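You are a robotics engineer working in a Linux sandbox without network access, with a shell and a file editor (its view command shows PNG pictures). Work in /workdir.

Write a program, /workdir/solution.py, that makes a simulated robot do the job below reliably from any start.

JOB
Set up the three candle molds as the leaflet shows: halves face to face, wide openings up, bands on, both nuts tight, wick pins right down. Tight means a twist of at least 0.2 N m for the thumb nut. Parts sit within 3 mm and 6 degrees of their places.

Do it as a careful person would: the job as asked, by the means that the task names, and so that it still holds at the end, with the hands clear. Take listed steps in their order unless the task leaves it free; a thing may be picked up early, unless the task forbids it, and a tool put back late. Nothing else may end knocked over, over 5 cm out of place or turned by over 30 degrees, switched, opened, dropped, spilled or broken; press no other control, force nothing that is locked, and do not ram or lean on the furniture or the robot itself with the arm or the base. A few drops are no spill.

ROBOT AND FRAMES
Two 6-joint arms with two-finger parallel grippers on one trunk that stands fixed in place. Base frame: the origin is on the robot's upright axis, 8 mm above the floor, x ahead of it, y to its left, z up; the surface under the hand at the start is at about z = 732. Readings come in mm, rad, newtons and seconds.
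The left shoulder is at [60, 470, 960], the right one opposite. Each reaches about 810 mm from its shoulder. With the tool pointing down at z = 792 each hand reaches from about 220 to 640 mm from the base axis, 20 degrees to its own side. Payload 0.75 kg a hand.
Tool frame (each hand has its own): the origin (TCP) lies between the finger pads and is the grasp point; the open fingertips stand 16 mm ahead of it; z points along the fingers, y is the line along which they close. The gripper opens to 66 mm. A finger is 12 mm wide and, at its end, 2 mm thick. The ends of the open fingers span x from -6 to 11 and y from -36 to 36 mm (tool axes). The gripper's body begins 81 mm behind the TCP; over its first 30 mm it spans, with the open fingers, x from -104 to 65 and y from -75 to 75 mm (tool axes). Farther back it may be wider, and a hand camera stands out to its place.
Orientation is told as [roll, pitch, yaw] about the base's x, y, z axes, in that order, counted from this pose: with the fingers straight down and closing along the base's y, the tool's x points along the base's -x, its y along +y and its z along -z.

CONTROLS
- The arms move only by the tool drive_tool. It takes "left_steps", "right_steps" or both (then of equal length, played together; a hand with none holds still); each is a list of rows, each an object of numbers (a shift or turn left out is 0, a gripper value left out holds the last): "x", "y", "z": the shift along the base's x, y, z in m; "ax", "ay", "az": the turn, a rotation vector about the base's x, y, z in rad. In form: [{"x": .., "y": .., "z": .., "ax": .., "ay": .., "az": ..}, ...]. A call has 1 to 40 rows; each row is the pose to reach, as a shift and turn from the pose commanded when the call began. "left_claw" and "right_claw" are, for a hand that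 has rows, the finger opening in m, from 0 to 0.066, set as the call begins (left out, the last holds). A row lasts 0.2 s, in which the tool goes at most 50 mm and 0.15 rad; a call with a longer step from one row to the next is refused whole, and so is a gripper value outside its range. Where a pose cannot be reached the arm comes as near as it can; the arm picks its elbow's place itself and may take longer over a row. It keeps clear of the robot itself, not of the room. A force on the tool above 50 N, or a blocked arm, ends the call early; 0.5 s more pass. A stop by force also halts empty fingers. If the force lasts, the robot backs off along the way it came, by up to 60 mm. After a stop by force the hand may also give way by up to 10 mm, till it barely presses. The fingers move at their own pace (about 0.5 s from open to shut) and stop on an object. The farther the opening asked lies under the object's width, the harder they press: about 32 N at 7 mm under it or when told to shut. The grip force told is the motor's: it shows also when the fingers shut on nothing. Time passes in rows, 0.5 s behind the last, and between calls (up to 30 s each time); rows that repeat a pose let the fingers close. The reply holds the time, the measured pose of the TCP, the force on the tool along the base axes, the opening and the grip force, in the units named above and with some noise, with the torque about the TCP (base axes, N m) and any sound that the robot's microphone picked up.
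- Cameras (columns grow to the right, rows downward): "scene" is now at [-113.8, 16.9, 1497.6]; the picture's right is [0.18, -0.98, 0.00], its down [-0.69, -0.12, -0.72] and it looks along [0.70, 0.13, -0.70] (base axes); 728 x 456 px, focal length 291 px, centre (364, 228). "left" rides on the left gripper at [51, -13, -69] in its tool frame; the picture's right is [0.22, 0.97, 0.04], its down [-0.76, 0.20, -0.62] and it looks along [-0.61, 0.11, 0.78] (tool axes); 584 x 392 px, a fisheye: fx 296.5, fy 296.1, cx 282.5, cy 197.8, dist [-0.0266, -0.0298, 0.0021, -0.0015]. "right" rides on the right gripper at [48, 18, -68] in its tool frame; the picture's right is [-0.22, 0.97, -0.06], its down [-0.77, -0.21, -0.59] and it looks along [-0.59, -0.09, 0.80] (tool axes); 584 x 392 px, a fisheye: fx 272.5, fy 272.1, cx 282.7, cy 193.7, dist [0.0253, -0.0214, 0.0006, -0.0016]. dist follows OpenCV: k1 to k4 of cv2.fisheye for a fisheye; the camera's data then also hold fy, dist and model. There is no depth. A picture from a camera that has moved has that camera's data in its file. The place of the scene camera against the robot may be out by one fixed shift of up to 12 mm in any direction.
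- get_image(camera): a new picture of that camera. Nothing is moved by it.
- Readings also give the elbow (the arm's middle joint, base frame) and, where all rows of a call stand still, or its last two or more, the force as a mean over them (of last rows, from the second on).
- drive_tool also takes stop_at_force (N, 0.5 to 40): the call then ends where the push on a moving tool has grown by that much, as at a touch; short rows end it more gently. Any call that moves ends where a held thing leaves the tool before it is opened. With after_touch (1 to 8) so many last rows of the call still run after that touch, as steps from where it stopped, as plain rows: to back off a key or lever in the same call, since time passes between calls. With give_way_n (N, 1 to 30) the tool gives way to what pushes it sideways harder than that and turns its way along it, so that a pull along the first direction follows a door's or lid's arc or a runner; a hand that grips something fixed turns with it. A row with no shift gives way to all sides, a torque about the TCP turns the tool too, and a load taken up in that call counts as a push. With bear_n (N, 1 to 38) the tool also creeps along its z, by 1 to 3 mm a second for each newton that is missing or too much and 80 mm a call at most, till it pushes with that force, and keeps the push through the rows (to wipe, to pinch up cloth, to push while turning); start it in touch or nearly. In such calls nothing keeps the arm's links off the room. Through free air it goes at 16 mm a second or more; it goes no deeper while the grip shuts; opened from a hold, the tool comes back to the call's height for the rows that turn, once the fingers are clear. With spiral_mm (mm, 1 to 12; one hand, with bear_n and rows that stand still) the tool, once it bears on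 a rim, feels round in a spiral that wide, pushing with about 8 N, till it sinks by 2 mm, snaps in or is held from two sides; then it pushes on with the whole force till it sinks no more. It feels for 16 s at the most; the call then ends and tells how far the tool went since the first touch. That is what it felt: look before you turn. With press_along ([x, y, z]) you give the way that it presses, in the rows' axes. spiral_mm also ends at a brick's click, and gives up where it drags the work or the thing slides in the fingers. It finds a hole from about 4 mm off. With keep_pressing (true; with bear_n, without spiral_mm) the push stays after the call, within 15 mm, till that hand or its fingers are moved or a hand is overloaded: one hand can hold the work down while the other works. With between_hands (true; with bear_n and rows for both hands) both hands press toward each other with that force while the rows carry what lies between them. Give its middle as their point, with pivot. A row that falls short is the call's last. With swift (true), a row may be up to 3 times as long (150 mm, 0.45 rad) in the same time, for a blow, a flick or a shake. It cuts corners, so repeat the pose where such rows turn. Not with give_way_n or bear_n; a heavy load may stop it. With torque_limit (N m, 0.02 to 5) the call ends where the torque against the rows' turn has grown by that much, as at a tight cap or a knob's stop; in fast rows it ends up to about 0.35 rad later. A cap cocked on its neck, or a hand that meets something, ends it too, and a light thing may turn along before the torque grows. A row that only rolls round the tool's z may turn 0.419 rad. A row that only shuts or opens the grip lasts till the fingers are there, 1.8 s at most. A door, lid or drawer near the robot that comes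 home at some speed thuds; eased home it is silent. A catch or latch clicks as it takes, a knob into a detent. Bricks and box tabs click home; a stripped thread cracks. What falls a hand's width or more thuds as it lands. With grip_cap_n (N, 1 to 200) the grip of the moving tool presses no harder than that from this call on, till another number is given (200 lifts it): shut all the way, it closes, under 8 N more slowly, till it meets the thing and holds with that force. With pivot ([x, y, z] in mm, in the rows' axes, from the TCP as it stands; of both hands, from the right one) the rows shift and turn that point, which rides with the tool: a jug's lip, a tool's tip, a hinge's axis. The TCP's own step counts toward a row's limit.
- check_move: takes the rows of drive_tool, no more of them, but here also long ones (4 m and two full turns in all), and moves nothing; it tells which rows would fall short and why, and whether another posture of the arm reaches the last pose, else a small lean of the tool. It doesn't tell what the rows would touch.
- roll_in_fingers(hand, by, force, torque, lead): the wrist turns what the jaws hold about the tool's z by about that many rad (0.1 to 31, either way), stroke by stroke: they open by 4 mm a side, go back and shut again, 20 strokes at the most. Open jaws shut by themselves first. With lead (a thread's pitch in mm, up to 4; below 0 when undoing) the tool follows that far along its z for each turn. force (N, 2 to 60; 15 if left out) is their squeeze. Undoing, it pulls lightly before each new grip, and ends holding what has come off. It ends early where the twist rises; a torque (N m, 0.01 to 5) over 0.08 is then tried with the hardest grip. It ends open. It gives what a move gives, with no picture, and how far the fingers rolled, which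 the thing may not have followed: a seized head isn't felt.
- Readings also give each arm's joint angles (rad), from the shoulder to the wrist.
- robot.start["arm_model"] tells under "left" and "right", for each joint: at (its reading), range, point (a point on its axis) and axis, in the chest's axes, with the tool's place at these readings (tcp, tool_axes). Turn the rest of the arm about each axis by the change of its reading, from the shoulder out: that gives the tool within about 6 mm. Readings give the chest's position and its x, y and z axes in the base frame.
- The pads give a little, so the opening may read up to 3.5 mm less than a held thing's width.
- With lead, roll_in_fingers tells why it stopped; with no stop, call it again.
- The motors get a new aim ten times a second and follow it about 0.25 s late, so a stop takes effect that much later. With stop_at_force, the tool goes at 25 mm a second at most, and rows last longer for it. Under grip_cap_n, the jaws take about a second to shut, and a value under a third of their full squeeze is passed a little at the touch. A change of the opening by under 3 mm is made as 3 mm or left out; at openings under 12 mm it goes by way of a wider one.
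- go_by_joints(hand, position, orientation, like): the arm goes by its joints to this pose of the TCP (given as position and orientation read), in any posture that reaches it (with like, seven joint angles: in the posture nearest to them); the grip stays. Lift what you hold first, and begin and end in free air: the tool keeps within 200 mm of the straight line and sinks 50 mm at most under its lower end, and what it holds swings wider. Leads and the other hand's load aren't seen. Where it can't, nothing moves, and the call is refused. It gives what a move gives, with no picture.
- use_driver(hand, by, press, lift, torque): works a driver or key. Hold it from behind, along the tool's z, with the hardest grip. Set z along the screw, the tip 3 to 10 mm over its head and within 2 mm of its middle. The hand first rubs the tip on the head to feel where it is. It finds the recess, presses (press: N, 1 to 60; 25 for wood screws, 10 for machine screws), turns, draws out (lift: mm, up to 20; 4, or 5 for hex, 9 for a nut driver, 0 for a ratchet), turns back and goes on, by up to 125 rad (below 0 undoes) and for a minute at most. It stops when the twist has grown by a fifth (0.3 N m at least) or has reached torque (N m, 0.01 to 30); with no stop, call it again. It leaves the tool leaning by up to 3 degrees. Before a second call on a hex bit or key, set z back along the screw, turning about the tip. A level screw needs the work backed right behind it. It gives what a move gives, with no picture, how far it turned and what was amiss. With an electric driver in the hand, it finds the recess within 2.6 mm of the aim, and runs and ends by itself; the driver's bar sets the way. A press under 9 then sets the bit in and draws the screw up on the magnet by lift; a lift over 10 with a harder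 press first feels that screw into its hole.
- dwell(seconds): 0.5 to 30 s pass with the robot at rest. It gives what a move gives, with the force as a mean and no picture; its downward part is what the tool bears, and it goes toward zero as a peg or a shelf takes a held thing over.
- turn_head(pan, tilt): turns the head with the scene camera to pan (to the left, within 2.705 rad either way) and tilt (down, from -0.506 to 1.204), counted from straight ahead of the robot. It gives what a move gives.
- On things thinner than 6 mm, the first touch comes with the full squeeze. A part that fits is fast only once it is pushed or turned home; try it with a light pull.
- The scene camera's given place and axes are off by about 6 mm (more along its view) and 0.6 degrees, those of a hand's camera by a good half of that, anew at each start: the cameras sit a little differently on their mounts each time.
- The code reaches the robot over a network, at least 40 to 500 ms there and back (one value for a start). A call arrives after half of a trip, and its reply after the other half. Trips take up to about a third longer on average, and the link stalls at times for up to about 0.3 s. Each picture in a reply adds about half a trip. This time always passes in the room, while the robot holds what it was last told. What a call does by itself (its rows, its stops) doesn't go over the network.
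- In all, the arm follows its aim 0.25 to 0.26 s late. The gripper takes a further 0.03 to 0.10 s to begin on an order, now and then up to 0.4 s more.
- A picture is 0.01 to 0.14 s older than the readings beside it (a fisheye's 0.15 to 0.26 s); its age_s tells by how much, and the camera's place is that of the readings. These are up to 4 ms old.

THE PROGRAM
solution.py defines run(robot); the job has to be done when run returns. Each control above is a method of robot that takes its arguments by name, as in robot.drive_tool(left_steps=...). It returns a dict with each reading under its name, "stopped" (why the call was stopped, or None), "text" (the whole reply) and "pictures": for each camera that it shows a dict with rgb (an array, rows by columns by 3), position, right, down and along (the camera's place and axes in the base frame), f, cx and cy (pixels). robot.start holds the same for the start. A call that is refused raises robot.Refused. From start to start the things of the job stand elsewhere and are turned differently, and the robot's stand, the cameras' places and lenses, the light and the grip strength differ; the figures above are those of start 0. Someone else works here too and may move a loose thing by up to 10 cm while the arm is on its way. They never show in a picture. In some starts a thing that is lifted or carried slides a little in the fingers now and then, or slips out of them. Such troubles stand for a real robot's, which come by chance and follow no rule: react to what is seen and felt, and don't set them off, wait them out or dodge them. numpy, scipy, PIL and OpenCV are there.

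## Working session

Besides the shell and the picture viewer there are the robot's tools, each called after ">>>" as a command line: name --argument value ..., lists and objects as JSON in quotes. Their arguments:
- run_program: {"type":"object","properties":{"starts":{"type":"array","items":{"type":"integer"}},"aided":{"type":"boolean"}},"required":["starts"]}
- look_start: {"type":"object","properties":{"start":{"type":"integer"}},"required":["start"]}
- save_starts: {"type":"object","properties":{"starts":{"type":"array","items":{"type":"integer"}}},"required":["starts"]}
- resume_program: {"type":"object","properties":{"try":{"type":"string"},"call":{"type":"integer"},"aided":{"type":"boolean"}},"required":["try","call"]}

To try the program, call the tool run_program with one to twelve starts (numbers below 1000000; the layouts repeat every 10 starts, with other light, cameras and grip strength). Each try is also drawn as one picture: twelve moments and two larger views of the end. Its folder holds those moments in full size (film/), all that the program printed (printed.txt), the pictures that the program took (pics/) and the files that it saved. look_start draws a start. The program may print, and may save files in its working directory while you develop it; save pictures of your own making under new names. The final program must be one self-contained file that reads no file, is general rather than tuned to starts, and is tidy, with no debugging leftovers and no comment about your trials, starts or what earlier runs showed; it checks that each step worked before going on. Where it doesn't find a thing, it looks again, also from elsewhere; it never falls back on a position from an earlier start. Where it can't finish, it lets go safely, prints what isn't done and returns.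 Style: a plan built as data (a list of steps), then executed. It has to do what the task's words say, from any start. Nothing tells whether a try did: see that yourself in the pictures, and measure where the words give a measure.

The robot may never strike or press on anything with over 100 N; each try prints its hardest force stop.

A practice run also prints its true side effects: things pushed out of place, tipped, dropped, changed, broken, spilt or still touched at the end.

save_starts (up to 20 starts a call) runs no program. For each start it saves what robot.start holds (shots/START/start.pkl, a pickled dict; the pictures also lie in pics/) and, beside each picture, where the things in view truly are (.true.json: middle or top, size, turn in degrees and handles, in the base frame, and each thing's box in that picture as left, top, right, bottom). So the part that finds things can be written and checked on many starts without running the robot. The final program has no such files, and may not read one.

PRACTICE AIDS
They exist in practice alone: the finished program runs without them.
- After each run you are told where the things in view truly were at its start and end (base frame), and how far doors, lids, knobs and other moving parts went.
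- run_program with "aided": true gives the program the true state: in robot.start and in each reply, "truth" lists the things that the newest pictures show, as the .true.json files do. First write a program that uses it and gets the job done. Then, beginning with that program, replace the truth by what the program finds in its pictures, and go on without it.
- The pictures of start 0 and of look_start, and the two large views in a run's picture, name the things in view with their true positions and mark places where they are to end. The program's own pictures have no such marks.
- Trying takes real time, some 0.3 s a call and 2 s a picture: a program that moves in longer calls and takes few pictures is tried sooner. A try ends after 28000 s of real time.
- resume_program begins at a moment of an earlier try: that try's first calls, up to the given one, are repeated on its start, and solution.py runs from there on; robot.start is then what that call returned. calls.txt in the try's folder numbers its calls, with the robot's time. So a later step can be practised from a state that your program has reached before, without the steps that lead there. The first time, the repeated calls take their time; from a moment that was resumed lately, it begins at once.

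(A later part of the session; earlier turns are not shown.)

```bash
cd /workdir && wc -l src/*.py dev/*.py && cat src/a_geometry.py src/b_shapes.py
```

```text
   171 src/a_geometry.py
   232 src/b_shapes.py
   270 src/c_vision.py
   147 src/d_belief.py
   135 src/e_arms.py
   154 src/f_scene.py
   189 src/g_room.py
   199 src/h_rig.py
   233 src/i_hands.py
   537 src/j_job.py
    62 src/k_plan.py
    44 dev/ba.py
    11 dev/build.py
    27 dev/camposes.py
    17 dev/data.py
    13 dev/fingcal.py
    40 dev/fingfit.py
    61 dev/harness.py
    37 dev/kin.py
    16 dev/load.py
     1 dev/main.py
    11 dev/mont.py
    24 dev/ortho.py
    27 dev/rp.py
    20 dev/stiff.py
    13 dev/stiff2.py
    23 dev/stiff3.py
     9 dev/sub.py
    20 dev/summ.py
    25 dev/t_cue.py
    27 dev/t_hand.py
    66 dev/t_plan.py
    29 dev/t_survey.py
    15 dev/top.py
    18 dev/truth.py
    18 dev/x_nut.py
    19 dev/x_probe.py
    33 dev/x_settle.py
    43 dev/xlib.py
  3036 total
import itertools
from collections import Counter, namedtuple
from contextlib import suppress
from functools import lru_cache

import cv2
import numpy as np
from scipy import ndimage
from scipy.linalg import block_diag
from scipy.spatial import ConvexHull, cKDTree

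# --------------------------------------------------------------------------
# Poses (4 x 4 matrices, mm) and arm kinematics
# --------------------------------------------------------------------------

DEG = np.pi / 180
X, Y, Z = np.eye(3)
HANDS = ("left", "right")
TABLE_ROUGHLY = 736
TOOL_DOWN = np.diag([-1.0, 1.0, -1.0])
norm = np.linalg.norm


def unit(v):
    v = np.asarray(v, float)
    return v / np.maximum(norm(v, axis=-1, keepdims=True), 1e-12)


def rot(vector):
    return cv2.Rodrigues(np.array(vector, float))[0]


def rotvec(R):
    axis = np.array([R[2, 1] - R[1, 2], R[0, 2] - R[2, 0], R[1, 0] - R[0, 1]]) / 2
    sine, cosine = norm(axis), (np.trace(R) - 1) / 2
    if sine < 1e-6:
        return axis if cosine > 0 else np.pi * unit((R + np.eye(3))[np.argmax(np.diag(R))])
    return axis / sine * np.arctan2(sine, cosine)


def skew(v):
    return np.array([[0, -v[2], v[1]], [v[2], 0, -v[0]], [-v[1], v[0], 0]])


def pose(p=(0, 0, 0), R=None):
    T = np.eye(4)
    T[:3, 3] = p
    if R is not None:
        T[:3, :3] = R
    return T


def inverse(T):
    return pose(-T[:3, 3] @ T[:3, :3], T[:3, :3].T)


def apply(T, points):
    return np.asarray(points, float) @ T[:3, :3].T + T[:3, 3]


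def shifted(T, by):
    return pose(T[:3, 3] + by, T[:3, :3])


def backed(T, mm):
    return shifted(T, -mm * T[:3, 2])


def turned(T, vector, about):
    R = rot(vector)
    return pose(about - R @ about, R) @ T


def exp(step):
    return pose(step[:3], rot(step[3:6]))


def log(T):
    return np.r_[T[:3, 3], rotvec(T[:3, :3])]


def between(T0, T1, count):
    """That many poses evenly from one pose to another, both included."""
    step = log(inverse(T0) @ T1)
    return [T0 @ exp(share * step) for share in np.linspace(0, 1, count)]


def adjoint(T):
    A = np.zeros((6, 6))
    A[:3, :3] = A[3:, 3:] = T[:3, :3]
    A[:3, 3:] = skew(T[:3, 3]) @ T[:3, :3]
    return A


def spread(mm, degrees):
    """Covariance of a pose from its standard deviations."""
    return np.diag(np.r_[np.ones(3) * mm, np.ones(3) * DEG * degrees] ** 2)


def angle(u, v):
    return np.arccos(np.clip(unit(u) @ unit(v), -1, 1))


def heading(v):
    return np.arctan2(v[1], v[0])


def wrap(a, period=2 * np.pi):
    return (a + period / 2) % period - period / 2


def ramp(value, low, high):
    return np.clip((value - low) / (high - low), 0, 1)


def read_pose(reply, side):
    roll, pitch, yaw = reply[side + "_orientation"]
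    return pose(reply[side + "_position"], rot(yaw * Z) @ rot(pitch * Y) @ rot(roll * X) @ TOOL_DOWN)


class Linkage:
    """Waist, shoulder, elbow, forearm roll, wrist pitch and tool roll of one arm."""

    AXES = (Z, Y, Y, Z, Y, Z)

    def __init__(self, start, side):
        model = start["arm_model"][side]
        points = np.array(model["point"])
        self.shoulder = points[1] + np.round(start["chest position"])
        self.upper = norm(points[3] - points[1])
        self.fore = norm(points[5] - points[3])
        self.hand = norm(model["tcp"] - points[5])
        self.bend = angle(points[3] - points[1], Z) - model["at"][1]
        self.limits = np.delete(model["range"], 2, axis=0)
        self.links = [0 * Z, self.upper * rot(self.bend * Y) @ Z, self.fore * Z, 0 * Z, 0 * Z, self.hand * Z]

    def chain(self, q):
        """The tool pose, the joints' places and the joints' axes."""
        p, R = self.shoulder, np.eye(3)
        places, axes = [], []
        for value, axis, link in zip(q, self.AXES, self.links):
            places.append(p)
            axes.append(R @ axis)
            R = R @ rot(value * axis)
            p = p + R @ link
        return pose(p, R), np.array(places), np.array(axes)

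    def forward(self, q):
        return self.chain(q)[0]

    def motion(self, q):
        """How the tool moves, in its own frame, with each joint."""
        T, places, axes = self.chain(q)
        return np.c_[np.cross(axes, T[:3, 3] - places) @ T[:3, :3], axes @ T[:3, :3]].T

    def joints(self, T):
        """Elbow-up joint angles for a tool pose; a pose out of reach gives a straight elbow."""
        wrist = T[:3, 3] - self.hand * T[:3, 2] - self.shoulder
        span = max(norm(wrist), 50.0)
        slope = angle(wrist, Z)
        a, b = self.upper, self.fore
        upper = slope - np.arccos(min(1, (a * a + span * span - b * b) / (2 * a * span)))
        fore = slope + np.arccos(min(1, (b * b + span * span - a * a) / (2 * b * span)))
        M = (rot(heading(wrist) * Z) @ rot(fore * Y)).T @ T[:3, :3]
        return np.array([heading(wrist), upper - self.bend, fore - upper + self.bend,
                         heading(M[:, 2]), angle(M[:, 2], Z), np.arctan2(M[2, 1], -M[2, 0])])

    def slack(self, q):
        """How far (rad) the joints are from their ends, a straight elbow and a straight wrist."""
        return min((q - self.limits[:, 0]).min(), (self.limits[:, 1] - q).min(),
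                   q[2] - self.bend - 0.15, q[4] - 0.15)
# --------------------------------------------------------------------------
# Shapes of the parts and of the hand
# --------------------------------------------------------------------------

# Sizes hold for a kit whose base is 300 long; the kit's scale is measured.
# A part's origin is the middle of its underside, its x the long way.
SOCKETS, STUDS = (-85, 0, 85), (-135, 135)
BASE_TOP, BRIDGE_TOP, STUD_TOP = 20, 132, 148

PLAIN, BLUE, BROWN, BRASS, RED, WHITE, BLACK, HOLLOW, STEEL = range(9)


class Solid:
    """A convex body, as its corners and its bounding planes."""

    def __init__(self, corners, planes=None):
        self.corners = np.array(corners, float)
        self.planes = np.unique(ConvexHull(self.corners).equations.round(5), axis=0) if planes is None else planes
        self.centre = self.corners.mean(0)
        self.radius = norm(self.corners - self.centre, axis=1).max()

    def placed(self, T, scale=1.0):
        normals = self.planes[:, :3] @ T[:3, :3].T
        return Solid(apply(T, scale * self.corners), np.c_[normals, scale * self.planes[:, 3] - normals @ T[:3, 3]])

    def distance(self, points):
        """Roughly how far each point lies outside."""
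        return (self.planes[:, :3] @ points.T + self.planes[:, 3:]).max(0)


def block(low, high):
    return Solid(list(itertools.product(*zip(low, high))))


def balls(centres, radius):
    return np.c_[centres, np.broadcast_to(radius, len(centres))]


class Shape:
    """A part's outline, as points along its edges, and the solids that it is made of.

    Each point has the edge's direction, the normals of the two faces that meet there,
    a signed radius where it stands for the side of a cylinder, its length of edge and its look.
    """

    def __init__(self, look, step):
        self.look, self.step = look, step
        self.rows, self.solids = [], []

    def edge(self, p, q, first, second, look=None, radius=0.0):
        p, q = np.array(p, float), np.array(q, float)
        count = max(2, round(norm(q - p) / self.step))
        for t in (np.arange(count) + 0.5) / count:
            self.rows.append(np.r_[p + t * (q - p), unit(q - p), first, second, radius,
                                   norm(q - p) / count, self.look if look is None else look])

    def frame(self, low, high, z, up, out=1, look=None):
        (x0, y0), (x1, y1) = low[:2], high[:2]
        self.edge((x0, y0, z), (x1, y0, z), up * Z, -out * Y, look)
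        self.edge((x0, y1, z), (x1, y1, z), up * Z, out * Y, look)
        self.edge((x0, y0, z), (x0, y1, z), up * Z, -out * X, look)
        self.edge((x1, y0, z), (x1, y1, z), up * Z, out * X, look)

    def box(self, low, high, solid=True):
        self.frame(low, high, low[2], -1)
        self.frame(low, high, high[2], 1)
        for (x, sx), (y, sy) in itertools.product(((low[0], -1), (high[0], 1)), ((low[1], -1), (high[1], 1))):
            self.edge((x, y, low[2]), (x, y, high[2]), sx * X, sy * Y)
        if solid:
            self.solids.append(block(low, high))

    def rim(self, centre, radius, up, out=1, look=None, arc=2 * np.pi):
        count = max(10, round(arc * radius / self.step))
        for a in (np.arange(count) + 0.5) / count * arc:
            radial = np.array([np.cos(a), np.sin(a), 0])
            self.rows.append(np.r_[centre + radius * radial, np.cross(Z, radial), up * Z, out * radial, 0,
                                   arc * radius / count, self.look if look is None else look])

    def rod(self, x, z0, z1, radius, look=None):
        for side in (-1, 1):
            self.edge((x, 0, z0), (x, 0, z1), 0 * Z, 0 * Z, look, side * radius)
        self.solids.append(Solid([(x + radius * np.cos(a), radius * np.sin(a), z)
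                                  for a in np.arange(10) * np.pi / 5 for z in (z0, z1)]))

    def erase(self, where):
        self.rows = [row for row in self.rows if not where(*row[:3])]

    def resting(self, R, point):
        """The pose in which the finished shape, so turned, rests with its middle over a point."""
        return pose(point - R @ self.middle * (1, 1, 0) - (self.corners @ R[2]).min() * Z, R)

    def scaled(self, scale=1.0):
        """The finished shape at that scale."""
        self.rows = rows = np.asarray(self.rows)
        shape = Shape(self.look, self.step)
        shape.along, shape.first, shape.second = (rows[:, i:i + 3] for i in (3, 6, 9))
        shape.points, shape.radius, shape.length = scale * rows[:, :3], scale * rows[:, 12], scale * rows[:, 13]
        shape.looks = rows[:, 14].astype(int)
        shape.solids = [solid.placed(np.eye(4), scale) for solid in self.solids]
        shape.corners = np.vstack([solid.corners for solid in shape.solids] or [shape.points])
        shape.low, shape.high = shape.corners.min(0), shape.corners.max(0)
        shape.middle = (shape.low + shape.high) / 2
        return shape


def base_shape():
    shape = Shape(PLAIN, 5)
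    shape.box((-150, -36, 0), (150, 36, BASE_TOP))
    shape.erase(lambda x, y, z: z == 0)
    for x in SOCKETS:
        shape.frame((x - 21.6, -19.6), (x + 21.6, 19.6), BASE_TOP, 1, -1, HOLLOW)
    for x in STUDS:
        shape.rod(x, BASE_TOP, STUD_TOP, 4, STEEL)
    return shape


def half_shape():
    """The groove faces -y; the ledge for the band is on the back."""
    shape = Shape(BLUE, 3)
    shape.box((-21, -9.5, 0), (21, 9.5, 90))
    shape.erase(lambda x, y, z: z > 89 and y < 0 and abs(x) < 11.5)
    shape.rim((0, -9.5, 90), 11, 1, -1, HOLLOW, np.pi)
    for x in (-11, 11):
        shape.edge((x, -9.5, 30), (x, -9.5, 89), -Y, -Y, PLAIN)
    shape.edge((-16, 12.5, 66), (16, 12.5, 66), Y, Y, PLAIN)
    shape.solids.append(block((-16, 9.5, 60), (16, 12.5, 66)))
    return shape


def band_shape():
    shape = Shape(BROWN, 4)
    shape.box((-24.8, -22.9, 0), (24.8, 22.9, 14), solid=False)
    shape.frame((-21.8, -19.9), (21.8, 19.9), 14, 1, -1)
    shape.frame((-21.8, -19.9), (21.8, 19.9), 0, -1, -1)
    for side in (-1, 1):
        shape.solids += [block((-24.8, side * 19.9, 0), (24.8, side * 22.9, 14)),
                         block((side * 21.8, -22.9, 0), (side * 24.8, 22.9, 14))]
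    return shape


def plate_shape():
    shape = Shape(WHITE, 5)
    shape.box((-150, -26, 0), (150, 26, 8))
    shape.step = 2.5
    for x in SOCKETS + STUDS:
        shape.rim((x, 0, 8), 4.4 if x in STUDS else 10.5, 1, -1, HOLLOW)
    return shape


def bridge_shape():
    shape = Shape(BLACK, 4)
    shape.box((-150, -8, 14), (150, 8, 26))
    for x in STUDS:
        shape.box((x - 12, -8, 0), (x + 12, 8, 14))
    shape.erase(lambda x, y, z: z == 14 and 122 < abs(x) < 149)
    for x in SOCKETS + STUDS:
        shape.rim((x, 0, 26), 4.4 if x in STUDS else 2.3, 1, -1, PLAIN)
    return shape


def nut_shape():
    shape = Shape(BRASS, 2.5)
    shape.rod(0, 3, 14, 14)
    shape.rim((0, 0, 3), 14, -1)
    shape.rim((0, 0, 14), 14, 1)
    shape.rim((0, 0, 14), 4, 1, -1, PLAIN)
    shape.solids.append(block((-5, -5, 0), (5, 5, 3)))
    return shape


def pin_shape():
    shape = Shape(RED, 2.5)
    shape.rod(0, 123, 137, 7.5)
    shape.rim((0, 0, 122.6), 7.3, -1)
    shape.rim((0, 0, 137.3), 7.2, 1)
    shape.rod(0, 2, 123, 1.5, STEEL)
    return shape


# One finger in the tool frame, y counted outward from the edge with which it grips.
TIP = np.array([3.2, 0.0, 15.25])
FINGER = (
    [(8.1, 0, 15.25), (-1.7, 0, 15.25), (8.1, 2.1, 15.25), (-1.7, 2.1, 15.25), (19.3, 5.5, -40), (19.3, 26.3, -40),
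     (-26.5, 6.9, -54), (-21.5, 26.3, -40), (-21, 7, -81), (-21, 27, -81), (21, 7, -81), (21, 27, -81)],
    [(x, y, z) for y in (6, 27) for x, z in ((19, -38), (26, -44), (28.5, -51), (26, -58), (19, -61))],
)
FINGERS = [(side, Solid(np.array(piece) * (1, side, 1))) for side in (-1, 1) for piece in FINGER]
HAND_BODY = [block((-32, -75, -115), (32, 75, -81)), block((-40, -50, -230), (40, 50, -110)),
             block((-104, -25, -150), (0, 25, -81)), block((30, -30, -115), (66, 30, -60))]

# The slab on which the robot's arms stand.
SLAB = block((-300, -650, 600), (186, 650, 833))
SLAB_EDGE = balls(np.linspace((186, -650, 833), (186, 650, 833), 130), 0)


def hand_solids(opening):
    return [solid.placed(pose(side * opening / 2 * Y)) for side, solid in FINGERS] + HAND_BODY


def fingers_shape(opening):
    """The edges of both fingers that a hand camera sees against the background."""
    shape = Shape(BLACK, 2.0)
    corners = np.array([(8.1, 0, 15.25), (-1.67, 0, 15.23), (-25.09, 6.52, -50),
                        (8.1, 2.11, 15.25), (16.21, 19.73, -25)])
    for side in (-1, 1):
        front, back, root, outer, flank = (corners + (0, opening / 2, 0)) * (1, side, 1)
        inward = unit((0, -side, -0.1))
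        shape.edge(front, back, inward, Z)
        shape.edge(back, root, inward, unit((-1, 0, 0.35)))
        shape.edge(outer, flank, unit((1, 0, 0.2)), unit((0, side, 0.43)))
    return shape.scaled()


def turns(axis, *degrees):
    return [rot(d * DEG * np.asarray(axis)) for d in degrees]


# count: how many there are; yaws: the headings to try; rests: which ways up it may lie, the usual first;
# lean, raised: how far (degrees, mm) it may tilt or lie above the table; twins: turns that look much alike.
Kind = namedtuple("Kind", "shape count yaws rests lean raised twins")
AS_IS = turns(X, 0)
KINDS = {
    "plate": Kind(plate_shape(), 1, range(0, 180, 3), AS_IS, 2, 20, AS_IS),
    "bridge": Kind(bridge_shape(), 1, range(0, 180, 3), turns(X, 0, 90, -90, 180), 2, 10, AS_IS),
    "base": Kind(base_shape(), 1, range(0, 180, 3), AS_IS, 0.1, 0.2, AS_IS),
    "half": Kind(half_shape(), 6, range(0, 360, 20), turns(X, 0, 90, -90) + turns(Y, 90, -90), 2, 8,
                 turns(Z, *range(0, 360, 20))),
    "pin": Kind(pin_shape(), 3, range(0, 360, 10), turns(X, 0, 87), 3, 15, AS_IS),
    "nut": Kind(nut_shape(), 2, range(1), AS_IS, 4, 10, AS_IS),
    "band": Kind(band_shape(), 3, range(0, 90, 10), AS_IS, 6, 10, turns(Z, *range(0, 180, 30))),
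}
LOOSE_KINDS = [name for name in KINDS if name != "base"]
```

```bash
cd /workdir && cat src/c_vision.py src/d_belief.py
```

```text
# --------------------------------------------------------------------------
# Pictures, and fitting a shape's outline to them
# --------------------------------------------------------------------------

# Per look: how much redness, yellowness and log brightness speak for it,
# the least such level inside the part, and the step across an edge that counts in full.
CUES = np.array([
    (0, 0, 0, -9, 1), (-1, 0, 0, 0.12, 0.13), (1, 0.3, -0.15, 0.2, 0.08), (0, 1, -0.15, 0.24, 0.12),
    (1, 0, 0, 0.22, 0.15), (0, 0, 1, -9, 0.15), (0, 0, -1, -9, 0.2), (0, 0, 1, -9, 0.06), (0, 0, 0, -9, 1)], np.float32)
DIRECTIONS, WIDEST_SHIFT = 16, 100
KEEP_SCORE, NEW_SCORE = 0.55, 0.68


class View:
    """One picture with its lens."""

    def __init__(self, picture):
        self.rgb = cv2.GaussianBlur(np.asarray(picture["rgb"], np.float32), (0, 0), 0.6)
        self.focal = np.array([picture["f"], picture.get("fy", picture["f"])])
        self.centre = np.array([picture["cx"], picture["cy"]]) - 0.5
        self.lens = np.array(picture["dist"]) if picture.get("model") == "fisheye" else None
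        u, _, v = np.linalg.svd(np.array([picture[k] for k in ("right", "down", "along")]).T)
        self.given = pose(picture["position"], u @ v)
        self.size = np.array(self.rgb.shape[1::-1])
        r, g, b = cv2.split(cv2.GaussianBlur(self.rgb, (0, 0), 0.6))
        self.tones = cv2.merge([(r - g) / (r + g + 12), (g - b) / (g + b + 12), np.log((r + g + b + 30) / 400)])
        soft = cv2.GaussianBlur(self.tones, (0, 0), 0.9)
        self.slopes = [cv2.Sobel(soft, -1, dx, 1 - dx, scale=0.5) for dx in (1, 0)]
        self.responses = {}

    def project(self, points):
        """Pixels of points given in the camera frame."""
        flat, depth = points[..., :2], points[..., 2:]
        if self.lens is None:
            return flat / np.maximum(depth, 1e-3) * self.focal + self.centre
        radius = np.sqrt((flat * flat).sum(-1, keepdims=True)) + 1e-9
        theta = np.arctan2(radius, depth)
        t, k = np.minimum(theta, 1.2) ** 2, self.lens
        bent = theta * (1 + t * (k[0] + t * (k[1] + t * (k[2] + t * k[3]))))
        return flat * (bent / radius) * self.focal + self.centre

    def shows(self, points, margin=4):
        pixels = self.project(points)
        inside = ((pixels > margin) & (pixels < self.size - 1 - margin)).all(-1)
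        return inside & (points[..., 2] > (0.52 + margin / 350) * norm(points, axis=-1))

    @staticmethod
    def sample(image, pixels):
        return cv2.remap(image, np.asarray(pixels, np.float32), None, cv2.INTER_LINEAR,
                         borderMode=cv2.BORDER_REPLICATE)

    def response(self, look, direction):
        """A padded map of how much each pixel looks like an edge of that look facing that way."""
        if (look, direction) not in self.responses:
            nx, ny, _ = map(float, rot(direction * 2 * np.pi / DIRECTIONS * Z)[:, 0])
            steps = -nx * self.slopes[0] - ny * self.slopes[1]
            mix, (level, full) = CUES[look, :3], CUES[look, 3:]
            if mix.any():
                inside = np.roll(self.tones @ mix, (round(2.5 * ny), round(2.5 * nx)), (0, 1))
                strength = np.maximum(steps @ mix, 0) / full * ramp(inside, level - 0.1, level + 0.02)
            else:
                strength = np.maximum.reduce(cv2.split(np.abs(steps))) / 0.15
            self.responses[look, direction] = np.pad((255 * strength / (strength + 0.6)).astype("u1"), 2 * WIDEST_SHIFT)
        return self.responses[look, direction]


def hidden(points, solids, margin=0.0, short=0.0):
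    """Which points lie behind one of the solids (all in the camera frame)."""
    result = np.zeros(len(points), bool)
    ends = 1 - short / norm(points, axis=1)
    for solid in solids:
        rate = solid.planes[:, :3] @ points.T + 1e-9
        cross = (margin - solid.planes[:, 3:]) / rate
        enter = np.where(rate < 0, cross, 0).max(0)
        leave = np.where(rate > 0, cross, 9).min(0)
        result |= np.maximum(enter, 0) < np.minimum(leave, ends)
    return result


def in_the_way(solids, points):
    """Those of the solids that may hide one of the points (all in the camera frame)."""
    rays = unit(points)
    return [solid for solid in solids
            if solid.centre @ solid.centre - max(0, (rays @ solid.centre).max()) ** 2 < (solid.radius + 15) ** 2]


class Outline:
    """The edge points of a shape that show in a view when it lies at T in the camera frame."""

    def __init__(self, view, shape, T, screens=()):
        sight = unit(inverse(T)[:3, 3] - shape.points)
        side = unit(np.cross(shape.along, sight))
        curved = shape.radius != 0
        local = shape.points + side * shape.radius[:, None]
        first, second = (sight * shape.first).sum(1), (sight * shape.second).sum(1)
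        points = apply(T, local)
        keep = np.flatnonzero(curved | (np.maximum(first, second) > 0.03))
        keep = keep[~hidden(points[keep], [solid.placed(T) for solid in shape.solids], -0.3)]
        facing = len(keep)
        keep = keep[view.shows(points[keep])]
        keep = keep[~hidden(points[keep], screens, 0.6, 3.0)]
        self.count, self.share = len(keep), len(keep) / max(facing, 1)
        self.local, points, looks = local[keep], points[keep], shape.looks[keep]
        self.border = (curved | (np.minimum(first, second) < 0.03))[keep] | (looks == HOLLOW)
        self.looks = np.where(self.border, looks, PLAIN)
        self.pixels = view.project(points)
        slide = np.stack([view.project(points + 0.01 * axis) - self.pixels for axis in T[:3, :3].T], -1) / 0.01
        along = np.einsum("nij,nj->ni", slide, shape.along[keep])
        outward = np.where(curved[:, None], side * shape.radius[:, None],
                           np.where(((first > second) | (shape.looks == HOLLOW))[:, None], shape.second, shape.first))
        self.normals = unit(along[:, ::-1] * (1, -1))
        across = np.einsum("ni,nij->nj", self.normals, slide)
        flip = np.where((across * outward[keep]).sum(1) < 0, -1.0, 1.0)[:, None]
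        self.normals, across = self.normals * flip, across * flip
        self.jacobian = np.c_[across, np.cross(self.local, across)]
        self.flow = np.concatenate([slide, np.cross(self.local[:, None], slide)], -1)
        self.length = np.minimum(norm(along, axis=1) * shape.length[keep], 10)
        self.weight = self.length * np.where(self.border & (looks != STEEL), 1, 0.35)

    def scores(self, view, span):
        """How well the outline lies on edges when shifted by up to span pixels down and right."""
        directions = np.rint(heading(self.normals.T) * DIRECTIONS / (2 * np.pi)).astype(int) % DIRECTIONS
        corners = np.rint(self.pixels).astype(int) + 2 * WIDEST_SHIFT - span
        total = np.zeros((2 * span + 1, 2 * span + 1), np.uint16)
        picks = np.searchsorted(np.cumsum(self.weight), (np.arange(80) + 0.5) / 80 * self.weight.sum())
        for (col, row), look, direction in zip(corners[picks].tolist(), self.looks[picks], directions[picks]):
            total += view.response(look, direction)[row:row + len(total), col:col + len(total)]
        return total / (255.0 * len(picks))

    def edges(self, view, reach):
        """The likeliest edges across each point: their offsets (pixels) and their quality."""
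        offsets = np.arange(-reach - 3, reach + 4)
        line = self.pixels[:, None] + offsets[:, None] * self.normals[:, None]
        beside = (self.normals[:, ::-1] * (1, -1) * np.minimum(self.length / 3, 2)[:, None])[:, None]
        rgb = sum(view.sample(view.rgb, line + k * beside) for k in (-1, 0, 1)) / 3
        slope = norm(rgb[:, 3:-1] - rgb[:, 1:-3], axis=2)
        before, here, after = slope[:, :-2], slope[:, 1:-1], slope[:, 2:]
        mix, level, full = np.split(CUES[self.looks], (3, 4), axis=1)
        tone = np.einsum("nkc,nc->nk", view.sample(view.tones, line), mix)
        inner, outer = tone[:, 1:-5], tone[:, 5:-1]
        cue = ramp(inner, level - 0.1, level + 0.02) * (0.1 + 0.9 * ramp(inner - outer, 0, full))
        quality = ramp(here, 2.5, 12) * np.where(mix.any(1)[:, None], cue, 1) * ((here >= before) & (here > after))
        best = np.argsort(-quality * (1 + here / (here + 40)), axis=1)[:, :4]
        exact = offsets[3:-3] + 0.5 * (after - before) / np.maximum(2 * here - before - after, 1e-6)
        return np.take_along_axis(np.clip(exact, -99, 99), best, 1), np.take_along_axis(quality, best, 1)


class Fit:
    """A shape's pose in the camera frame, refined from a guess by pulling its outline onto edges.

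    score is the share of the outline that lies on fitting edges, extent the outline's length in pixels,
    share how much of it is in plain sight, and information the inverse covariance from the picture alone.
    """

    def __init__(self, view, shape, prior, cov, screens, start=None, reach=6):
        self.T = prior if start is None else start
        self.score = self.extent = self.share = self.surprise = 0.0
        stiffness = block_diag(np.linalg.inv(cov), 1 / 0.25 ** 2)
        for width, blurs in ((reach + 3, np.geomspace(reach / 1.6, 1.2, 6)), (4, (1.5, 1.2, 1)), (3, (0.9, 0.8, 0.8))):
            outline = Outline(view, shape, self.T, screens)
            if outline.count < 8:
                return
            offsets, quality = outline.edges(view, width)
            J = np.c_[outline.jacobian, outline.border]
            strayed = np.r_[log(inverse(prior) @ self.T), 0]
            step = np.zeros(7)
            for blur in blurs:
                pull = quality * np.exp(-0.5 * ((offsets - (J @ step)[:, None]) / blur) ** 2)
                sharp = pull ** 2 + 1e-12
                target = (sharp * offsets).sum(1) / sharp.sum(1)
                found = pull.max(1)
                weight = outline.weight * found / (found + 0.25) / 2.0
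                normal, right = (J.T * weight) @ J, (J.T * weight) @ target
                step = np.linalg.solve(normal + stiffness, right - stiffness @ strayed)
            self.T = self.T @ exp(step)
        right = right - normal @ step - stiffness[6] * step[6]
        through = normal[:6, 6] / (normal[6, 6] + stiffness[6, 6])
        self.information = normal[:6, :6] - np.outer(through, normal[6, :6])
        self.gradient = right[:6] - through * right[6]
        self.extent, self.share = outline.weight.sum(), outline.share
        self.score = outline.weight @ np.minimum(1.3 * found, 1) / self.extent
        strayed = log(inverse(prior) @ self.T)
        self.surprise = strayed @ stiffness[:6, :6] @ strayed
        self.outline, self.found = outline, found  # DEV

    def merit(self):
        return self.score - 0.004 * self.surprise

    def good(self):
        return self.merit() > KEEP_SCORE and self.surprise < 30


def peaks(scores, least):
    """The shifts (right, down) at which a square map of scores has peaks, best first, with their scores."""
    rows, cols = np.nonzero((scores == ndimage.maximum_filter(scores, 5)) & (scores > least))
    return [(np.array([cols[i], rows[i]]) - len(scores) // 2, scores[rows[i], cols[i]])
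            for i in np.argsort(-scores[rows, cols])]


def match(view, shape, prior, cov, screens):
    """The best fit within what the covariance allows, trying shifts across the picture first."""
    screens = in_the_way(screens, apply(prior, shape.points))
    outline = Outline(view, shape, prior, screens)
    if outline.count < 8:
        return Fit(view, shape, prior, cov, screens)
    flow = outline.flow.mean(0)
    wander = flow @ cov @ flow.T + 0.25 * np.eye(2)
    gain = cov @ flow.T @ np.linalg.inv(wander)
    left = np.einsum("ni,ij,nj->n", outline.jacobian, cov - gain @ flow @ cov, outline.jacobian)
    reach = int(np.clip(2 + 1.5 * np.sqrt(left.mean()), 3, 12))
    span = int(min(3.5 * np.sqrt(wander.diagonal().max()), WIDEST_SHIFT))
    starts = [prior]
    if span > 3:
        shifts = np.stack(np.meshgrid(*[np.arange(-span, span + 1)] * 2), -1)
        scores = outline.scores(view, span) - 0.004 * (shifts @ np.linalg.inv(wander) * shifts).sum(-1)
        starts = [prior @ exp(gain @ shift) for shift, _ in peaks(scores, scores.max() - 0.1)[:4]]
    return max((Fit(view, shape, prior, cov, screens, start, reach) for start in starts), key=Fit.merit)


def search(view, camera, shape, rests, spots, screens):
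    """Poses, likeliest first, in which a shape may rest over the spots; rests are its poses over the origin."""
    to_camera, guesses = inverse(camera), []
    telling = shape.points[shape.looks == shape.look].mean(0)
    mix, level = CUES[shape.look, :3], CUES[shape.look, 3]
    coloured = ndimage.maximum_filter(view.tones @ mix > level, 21 if shape.look == BROWN else 5)
    cell = 36 if view.lens is None else 56
    for rest in rests:
        points = apply(to_camera, spots + apply(rest, telling))
        seen = np.flatnonzero(view.shows(points))
        pixels = np.rint(view.project(points[seen])).astype(int)
        likely = coloured[pixels[:, 1], pixels[:, 0]]
        cells = pixels[likely] // cell @ (1, 100)
        for number in np.unique(cells):
            T = shifted(rest, spots[seen[likely][cells == number]].mean(0))
            near = in_the_way(screens, apply(to_camera @ T, shape.corners))
            outline = Outline(view, shape, to_camera @ T, near)
            if outline.share < 0.5:
                continue
            flow = (outline.flow.mean(0)[:, :3] @ T[:3, :3].T)[:, :2]
            for shift, score in peaks(outline.scores(view, round(0.6 * cell)), 0.25)[:3]:
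                guesses.append((score, shifted(T, np.r_[np.linalg.solve(flow, shift), 0])))
    return [T for _, T in sorted(guesses, key=lambda guess: -guess[0])]


def find_mount(shots, given):
    """A hand camera's pose in the tool frame, from (view, opening) pairs that show the fingers."""
    prior = inverse(given)
    shots = [(view, fingers_shape(opening)) for view, opening in shots]
    shifts = np.array(list(itertools.product(np.arange(-11, 11.1, 0.5), repeat=3)))
    scores = -0.02 * (shifts ** 2).sum(1)
    for view, shape in shots:
        outline = Outline(view, shape, prior)
        directions = np.rint(heading(outline.normals.T) * DIRECTIONS / (2 * np.pi)).astype(int) % DIRECTIONS
        for point, direction in zip(outline.local[::3], directions[::3]):
            col, row = np.rint(view.project(apply(prior, point + shifts))).astype(int).T + 2 * WIDEST_SHIFT
            scores += view.response(BLACK, direction)[row, col] / 255
    T = prior @ pose(shifts[scores.argmax()])
    stiffness = np.linalg.inv(adjoint(given) @ spread(4, 0.25) @ adjoint(given).T)
    for reach in (6, 4, 3, 3):
        normal, right = stiffness.copy(), -stiffness @ log(inverse(prior) @ T)
        for view, shape in shots:
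            outline = Outline(view, shape, T)
            offsets, quality = outline.edges(view, reach)
            weights = quality ** 2 / (1 + (3 * offsets / reach) ** 2)
            offset = np.take_along_axis(offsets, weights.argmax(1)[:, None], 1)[:, 0]
            weighted = outline.jacobian.T * weights.max(1) * outline.border / (reach / 2) ** 2
            normal += weighted @ outline.jacobian
            right += weighted @ offset
        T = T @ exp(np.linalg.solve(normal, right))
    return inverse(T)
# --------------------------------------------------------------------------
# What is known: one Kalman filter over the arms' errors, the cameras and the parts
# --------------------------------------------------------------------------

class Belief:
    """The joint covariance of a changing set of unknowns, six numbers each."""

    def __init__(self):
        self.unknowns, self.cov = [], np.zeros((0, 0))

    def absorb(self, compare, information, gradient=0):
        """Take in an observation; compare() tells how far it lies from the estimate, and its Jacobian."""
        total = np.zeros(len(self.cov))
        for _ in range(3):
            miss, J = compare()
            shared = self.cov @ J.T
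            gain = shared @ np.linalg.inv(np.eye(len(J)) + information @ J @ shared)
            step = gain @ (gradient + information @ (miss + J @ total)) - total
            for unknown, part in zip(self.unknowns, step.reshape(-1, 6)):
                unknown.nudge(part)
            total += step
            if np.abs(step).max() < 1:
                break
        self.cov -= gain @ information @ shared.T
        self.cov = (self.cov + self.cov.T) / 2


class Unknown:
    def __init__(self, belief, value, cov):
        self.belief, self.value = belief, value
        belief.unknowns.append(self)
        belief.cov = block_diag(belief.cov, cov)

    def span(self):
        start = 6 * self.belief.unknowns.index(self)
        return slice(start, start + 6)

    def own(self):
        return np.eye(6, len(self.belief.cov), self.span().start)

    def nudge(self, step):
        self.value = self.value + step

    def loosen(self, noise):
        self.belief.cov[self.span(), self.span()] += noise

    def renew(self, J, noise=0):
        """From now on this unknown's error is J times the errors so far, plus noise."""
        cov, span = self.belief.cov, self.span()
        shared = J @ cov
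        cov[span], cov[:, span] = shared, shared.T
        cov[span, span] = shared @ J.T + noise

    def forget(self):
        self.belief.cov = np.delete(np.delete(self.belief.cov, self.span(), 0), self.span(), 1)
        self.belief.unknowns.remove(self)


class Frame(Unknown):
    """An uncertain pose in its parent's frame, or in the robot's base frame if it has no parent."""

    def __init__(self, belief, parent, T, cov):
        super().__init__(belief, T, cov)
        self.parent = parent

    def nudge(self, step):
        self.value = self.value @ exp(step)

    def pose(self):
        return self.value if self.parent is None else self.parent.pose() @ self.value

    def jacobian(self):
        return self.own() + (0 if self.parent is None else adjoint(inverse(self.value)) @ self.parent.jacobian())

    def seen_from(self, other):
        """The pose in another frame, and its Jacobian."""
        if other is None:
            return self.pose(), self.jacobian()
        T = inverse(other.pose()) @ self.pose()
        return T, self.jacobian() - adjoint(inverse(T)) @ other.jacobian()

    def attach(self, parent):
        self.value, J = self.seen_from(parent)
        self.parent = parent
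        self.renew(J)


class Kit(Unknown):
    """What all parts share: their scale and the height of the table."""

    def __init__(self, belief):
        super().__init__(belief, np.array([1.0, TABLE_ROUGHLY, 0, 0, 0, 0]), np.diag([0.05, 12, 0, 0, 0, 0]) ** 2)
        self.shapes, self.shapes_scale = {}, 0

    scale = property(lambda self: self.value[0])
    table = property(lambda self: self.value[1])

    def shape(self, name):
        if abs(self.scale - self.shapes_scale) > 1e-4:
            self.shapes, self.shapes_scale = {}, self.scale
        if name not in self.shapes:
            self.shapes[name] = KINDS[name].shape.scaled(self.shapes_scale)
        return self.shapes[name]


class Part(Frame):
    """One part; trust rises with each picture that shows it where it is thought to be, and falls otherwise."""

    def __init__(self, kit, name, T):
        super().__init__(kit.belief, None, T, np.eye(6))
        self.kit, self.name, self.trust, self.seat, self.width = kit, name, 0, None, None
        self.renew(np.outer(np.r_[T[2, :3], 0, 0, 0], kit.own()[1]), resting_cov(kit, name, T, 40, 30))

    shape = property(lambda self: self.kit.shape(self.name))
    upright = property(lambda self: self.pose()[2, 2] > 0.9)

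    def middle(self):
        return apply(self.pose(), self.shape.middle)

    def solids(self):
        T = self.pose()
        return [solid.placed(T) for solid in self.shape.solids]

    def cloud(self, T=None):
        """Balls (x, y, z, radius) along its edges, where it is or at another pose."""
        return balls(apply(self.pose() if T is None else T, self.shape.points), np.abs(self.shape.radius))

    def relabel(self, R):
        """Take it as turned by R about its middle."""
        swap = turned(np.eye(4), rotvec(R), self.shape.middle)
        self.value = self.value @ swap
        self.renew(adjoint(inverse(swap)) @ self.own())

    def unseat(self):
        self.seat = None
        self.attach(None)

    def shake(self, mm, degrees, about=None):
        """Allow for its having moved by about that much along and about the base frame's axes."""
        A = adjoint(inverse(self.pose()) @ pose(self.middle() if about is None else about))
        self.loosen(A @ spread(mm, degrees) @ A.T)


def resting_cov(kit, name, T, mm, degrees):
    kind = KINDS[name]
    A = adjoint(inverse(T) @ pose(apply(T, kit.shape(name).middle * (1, 1, name != "base"))))
    return A @ spread((mm, mm, kind.raised), (kind.lean, kind.lean, degrees)) @ A.T
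```

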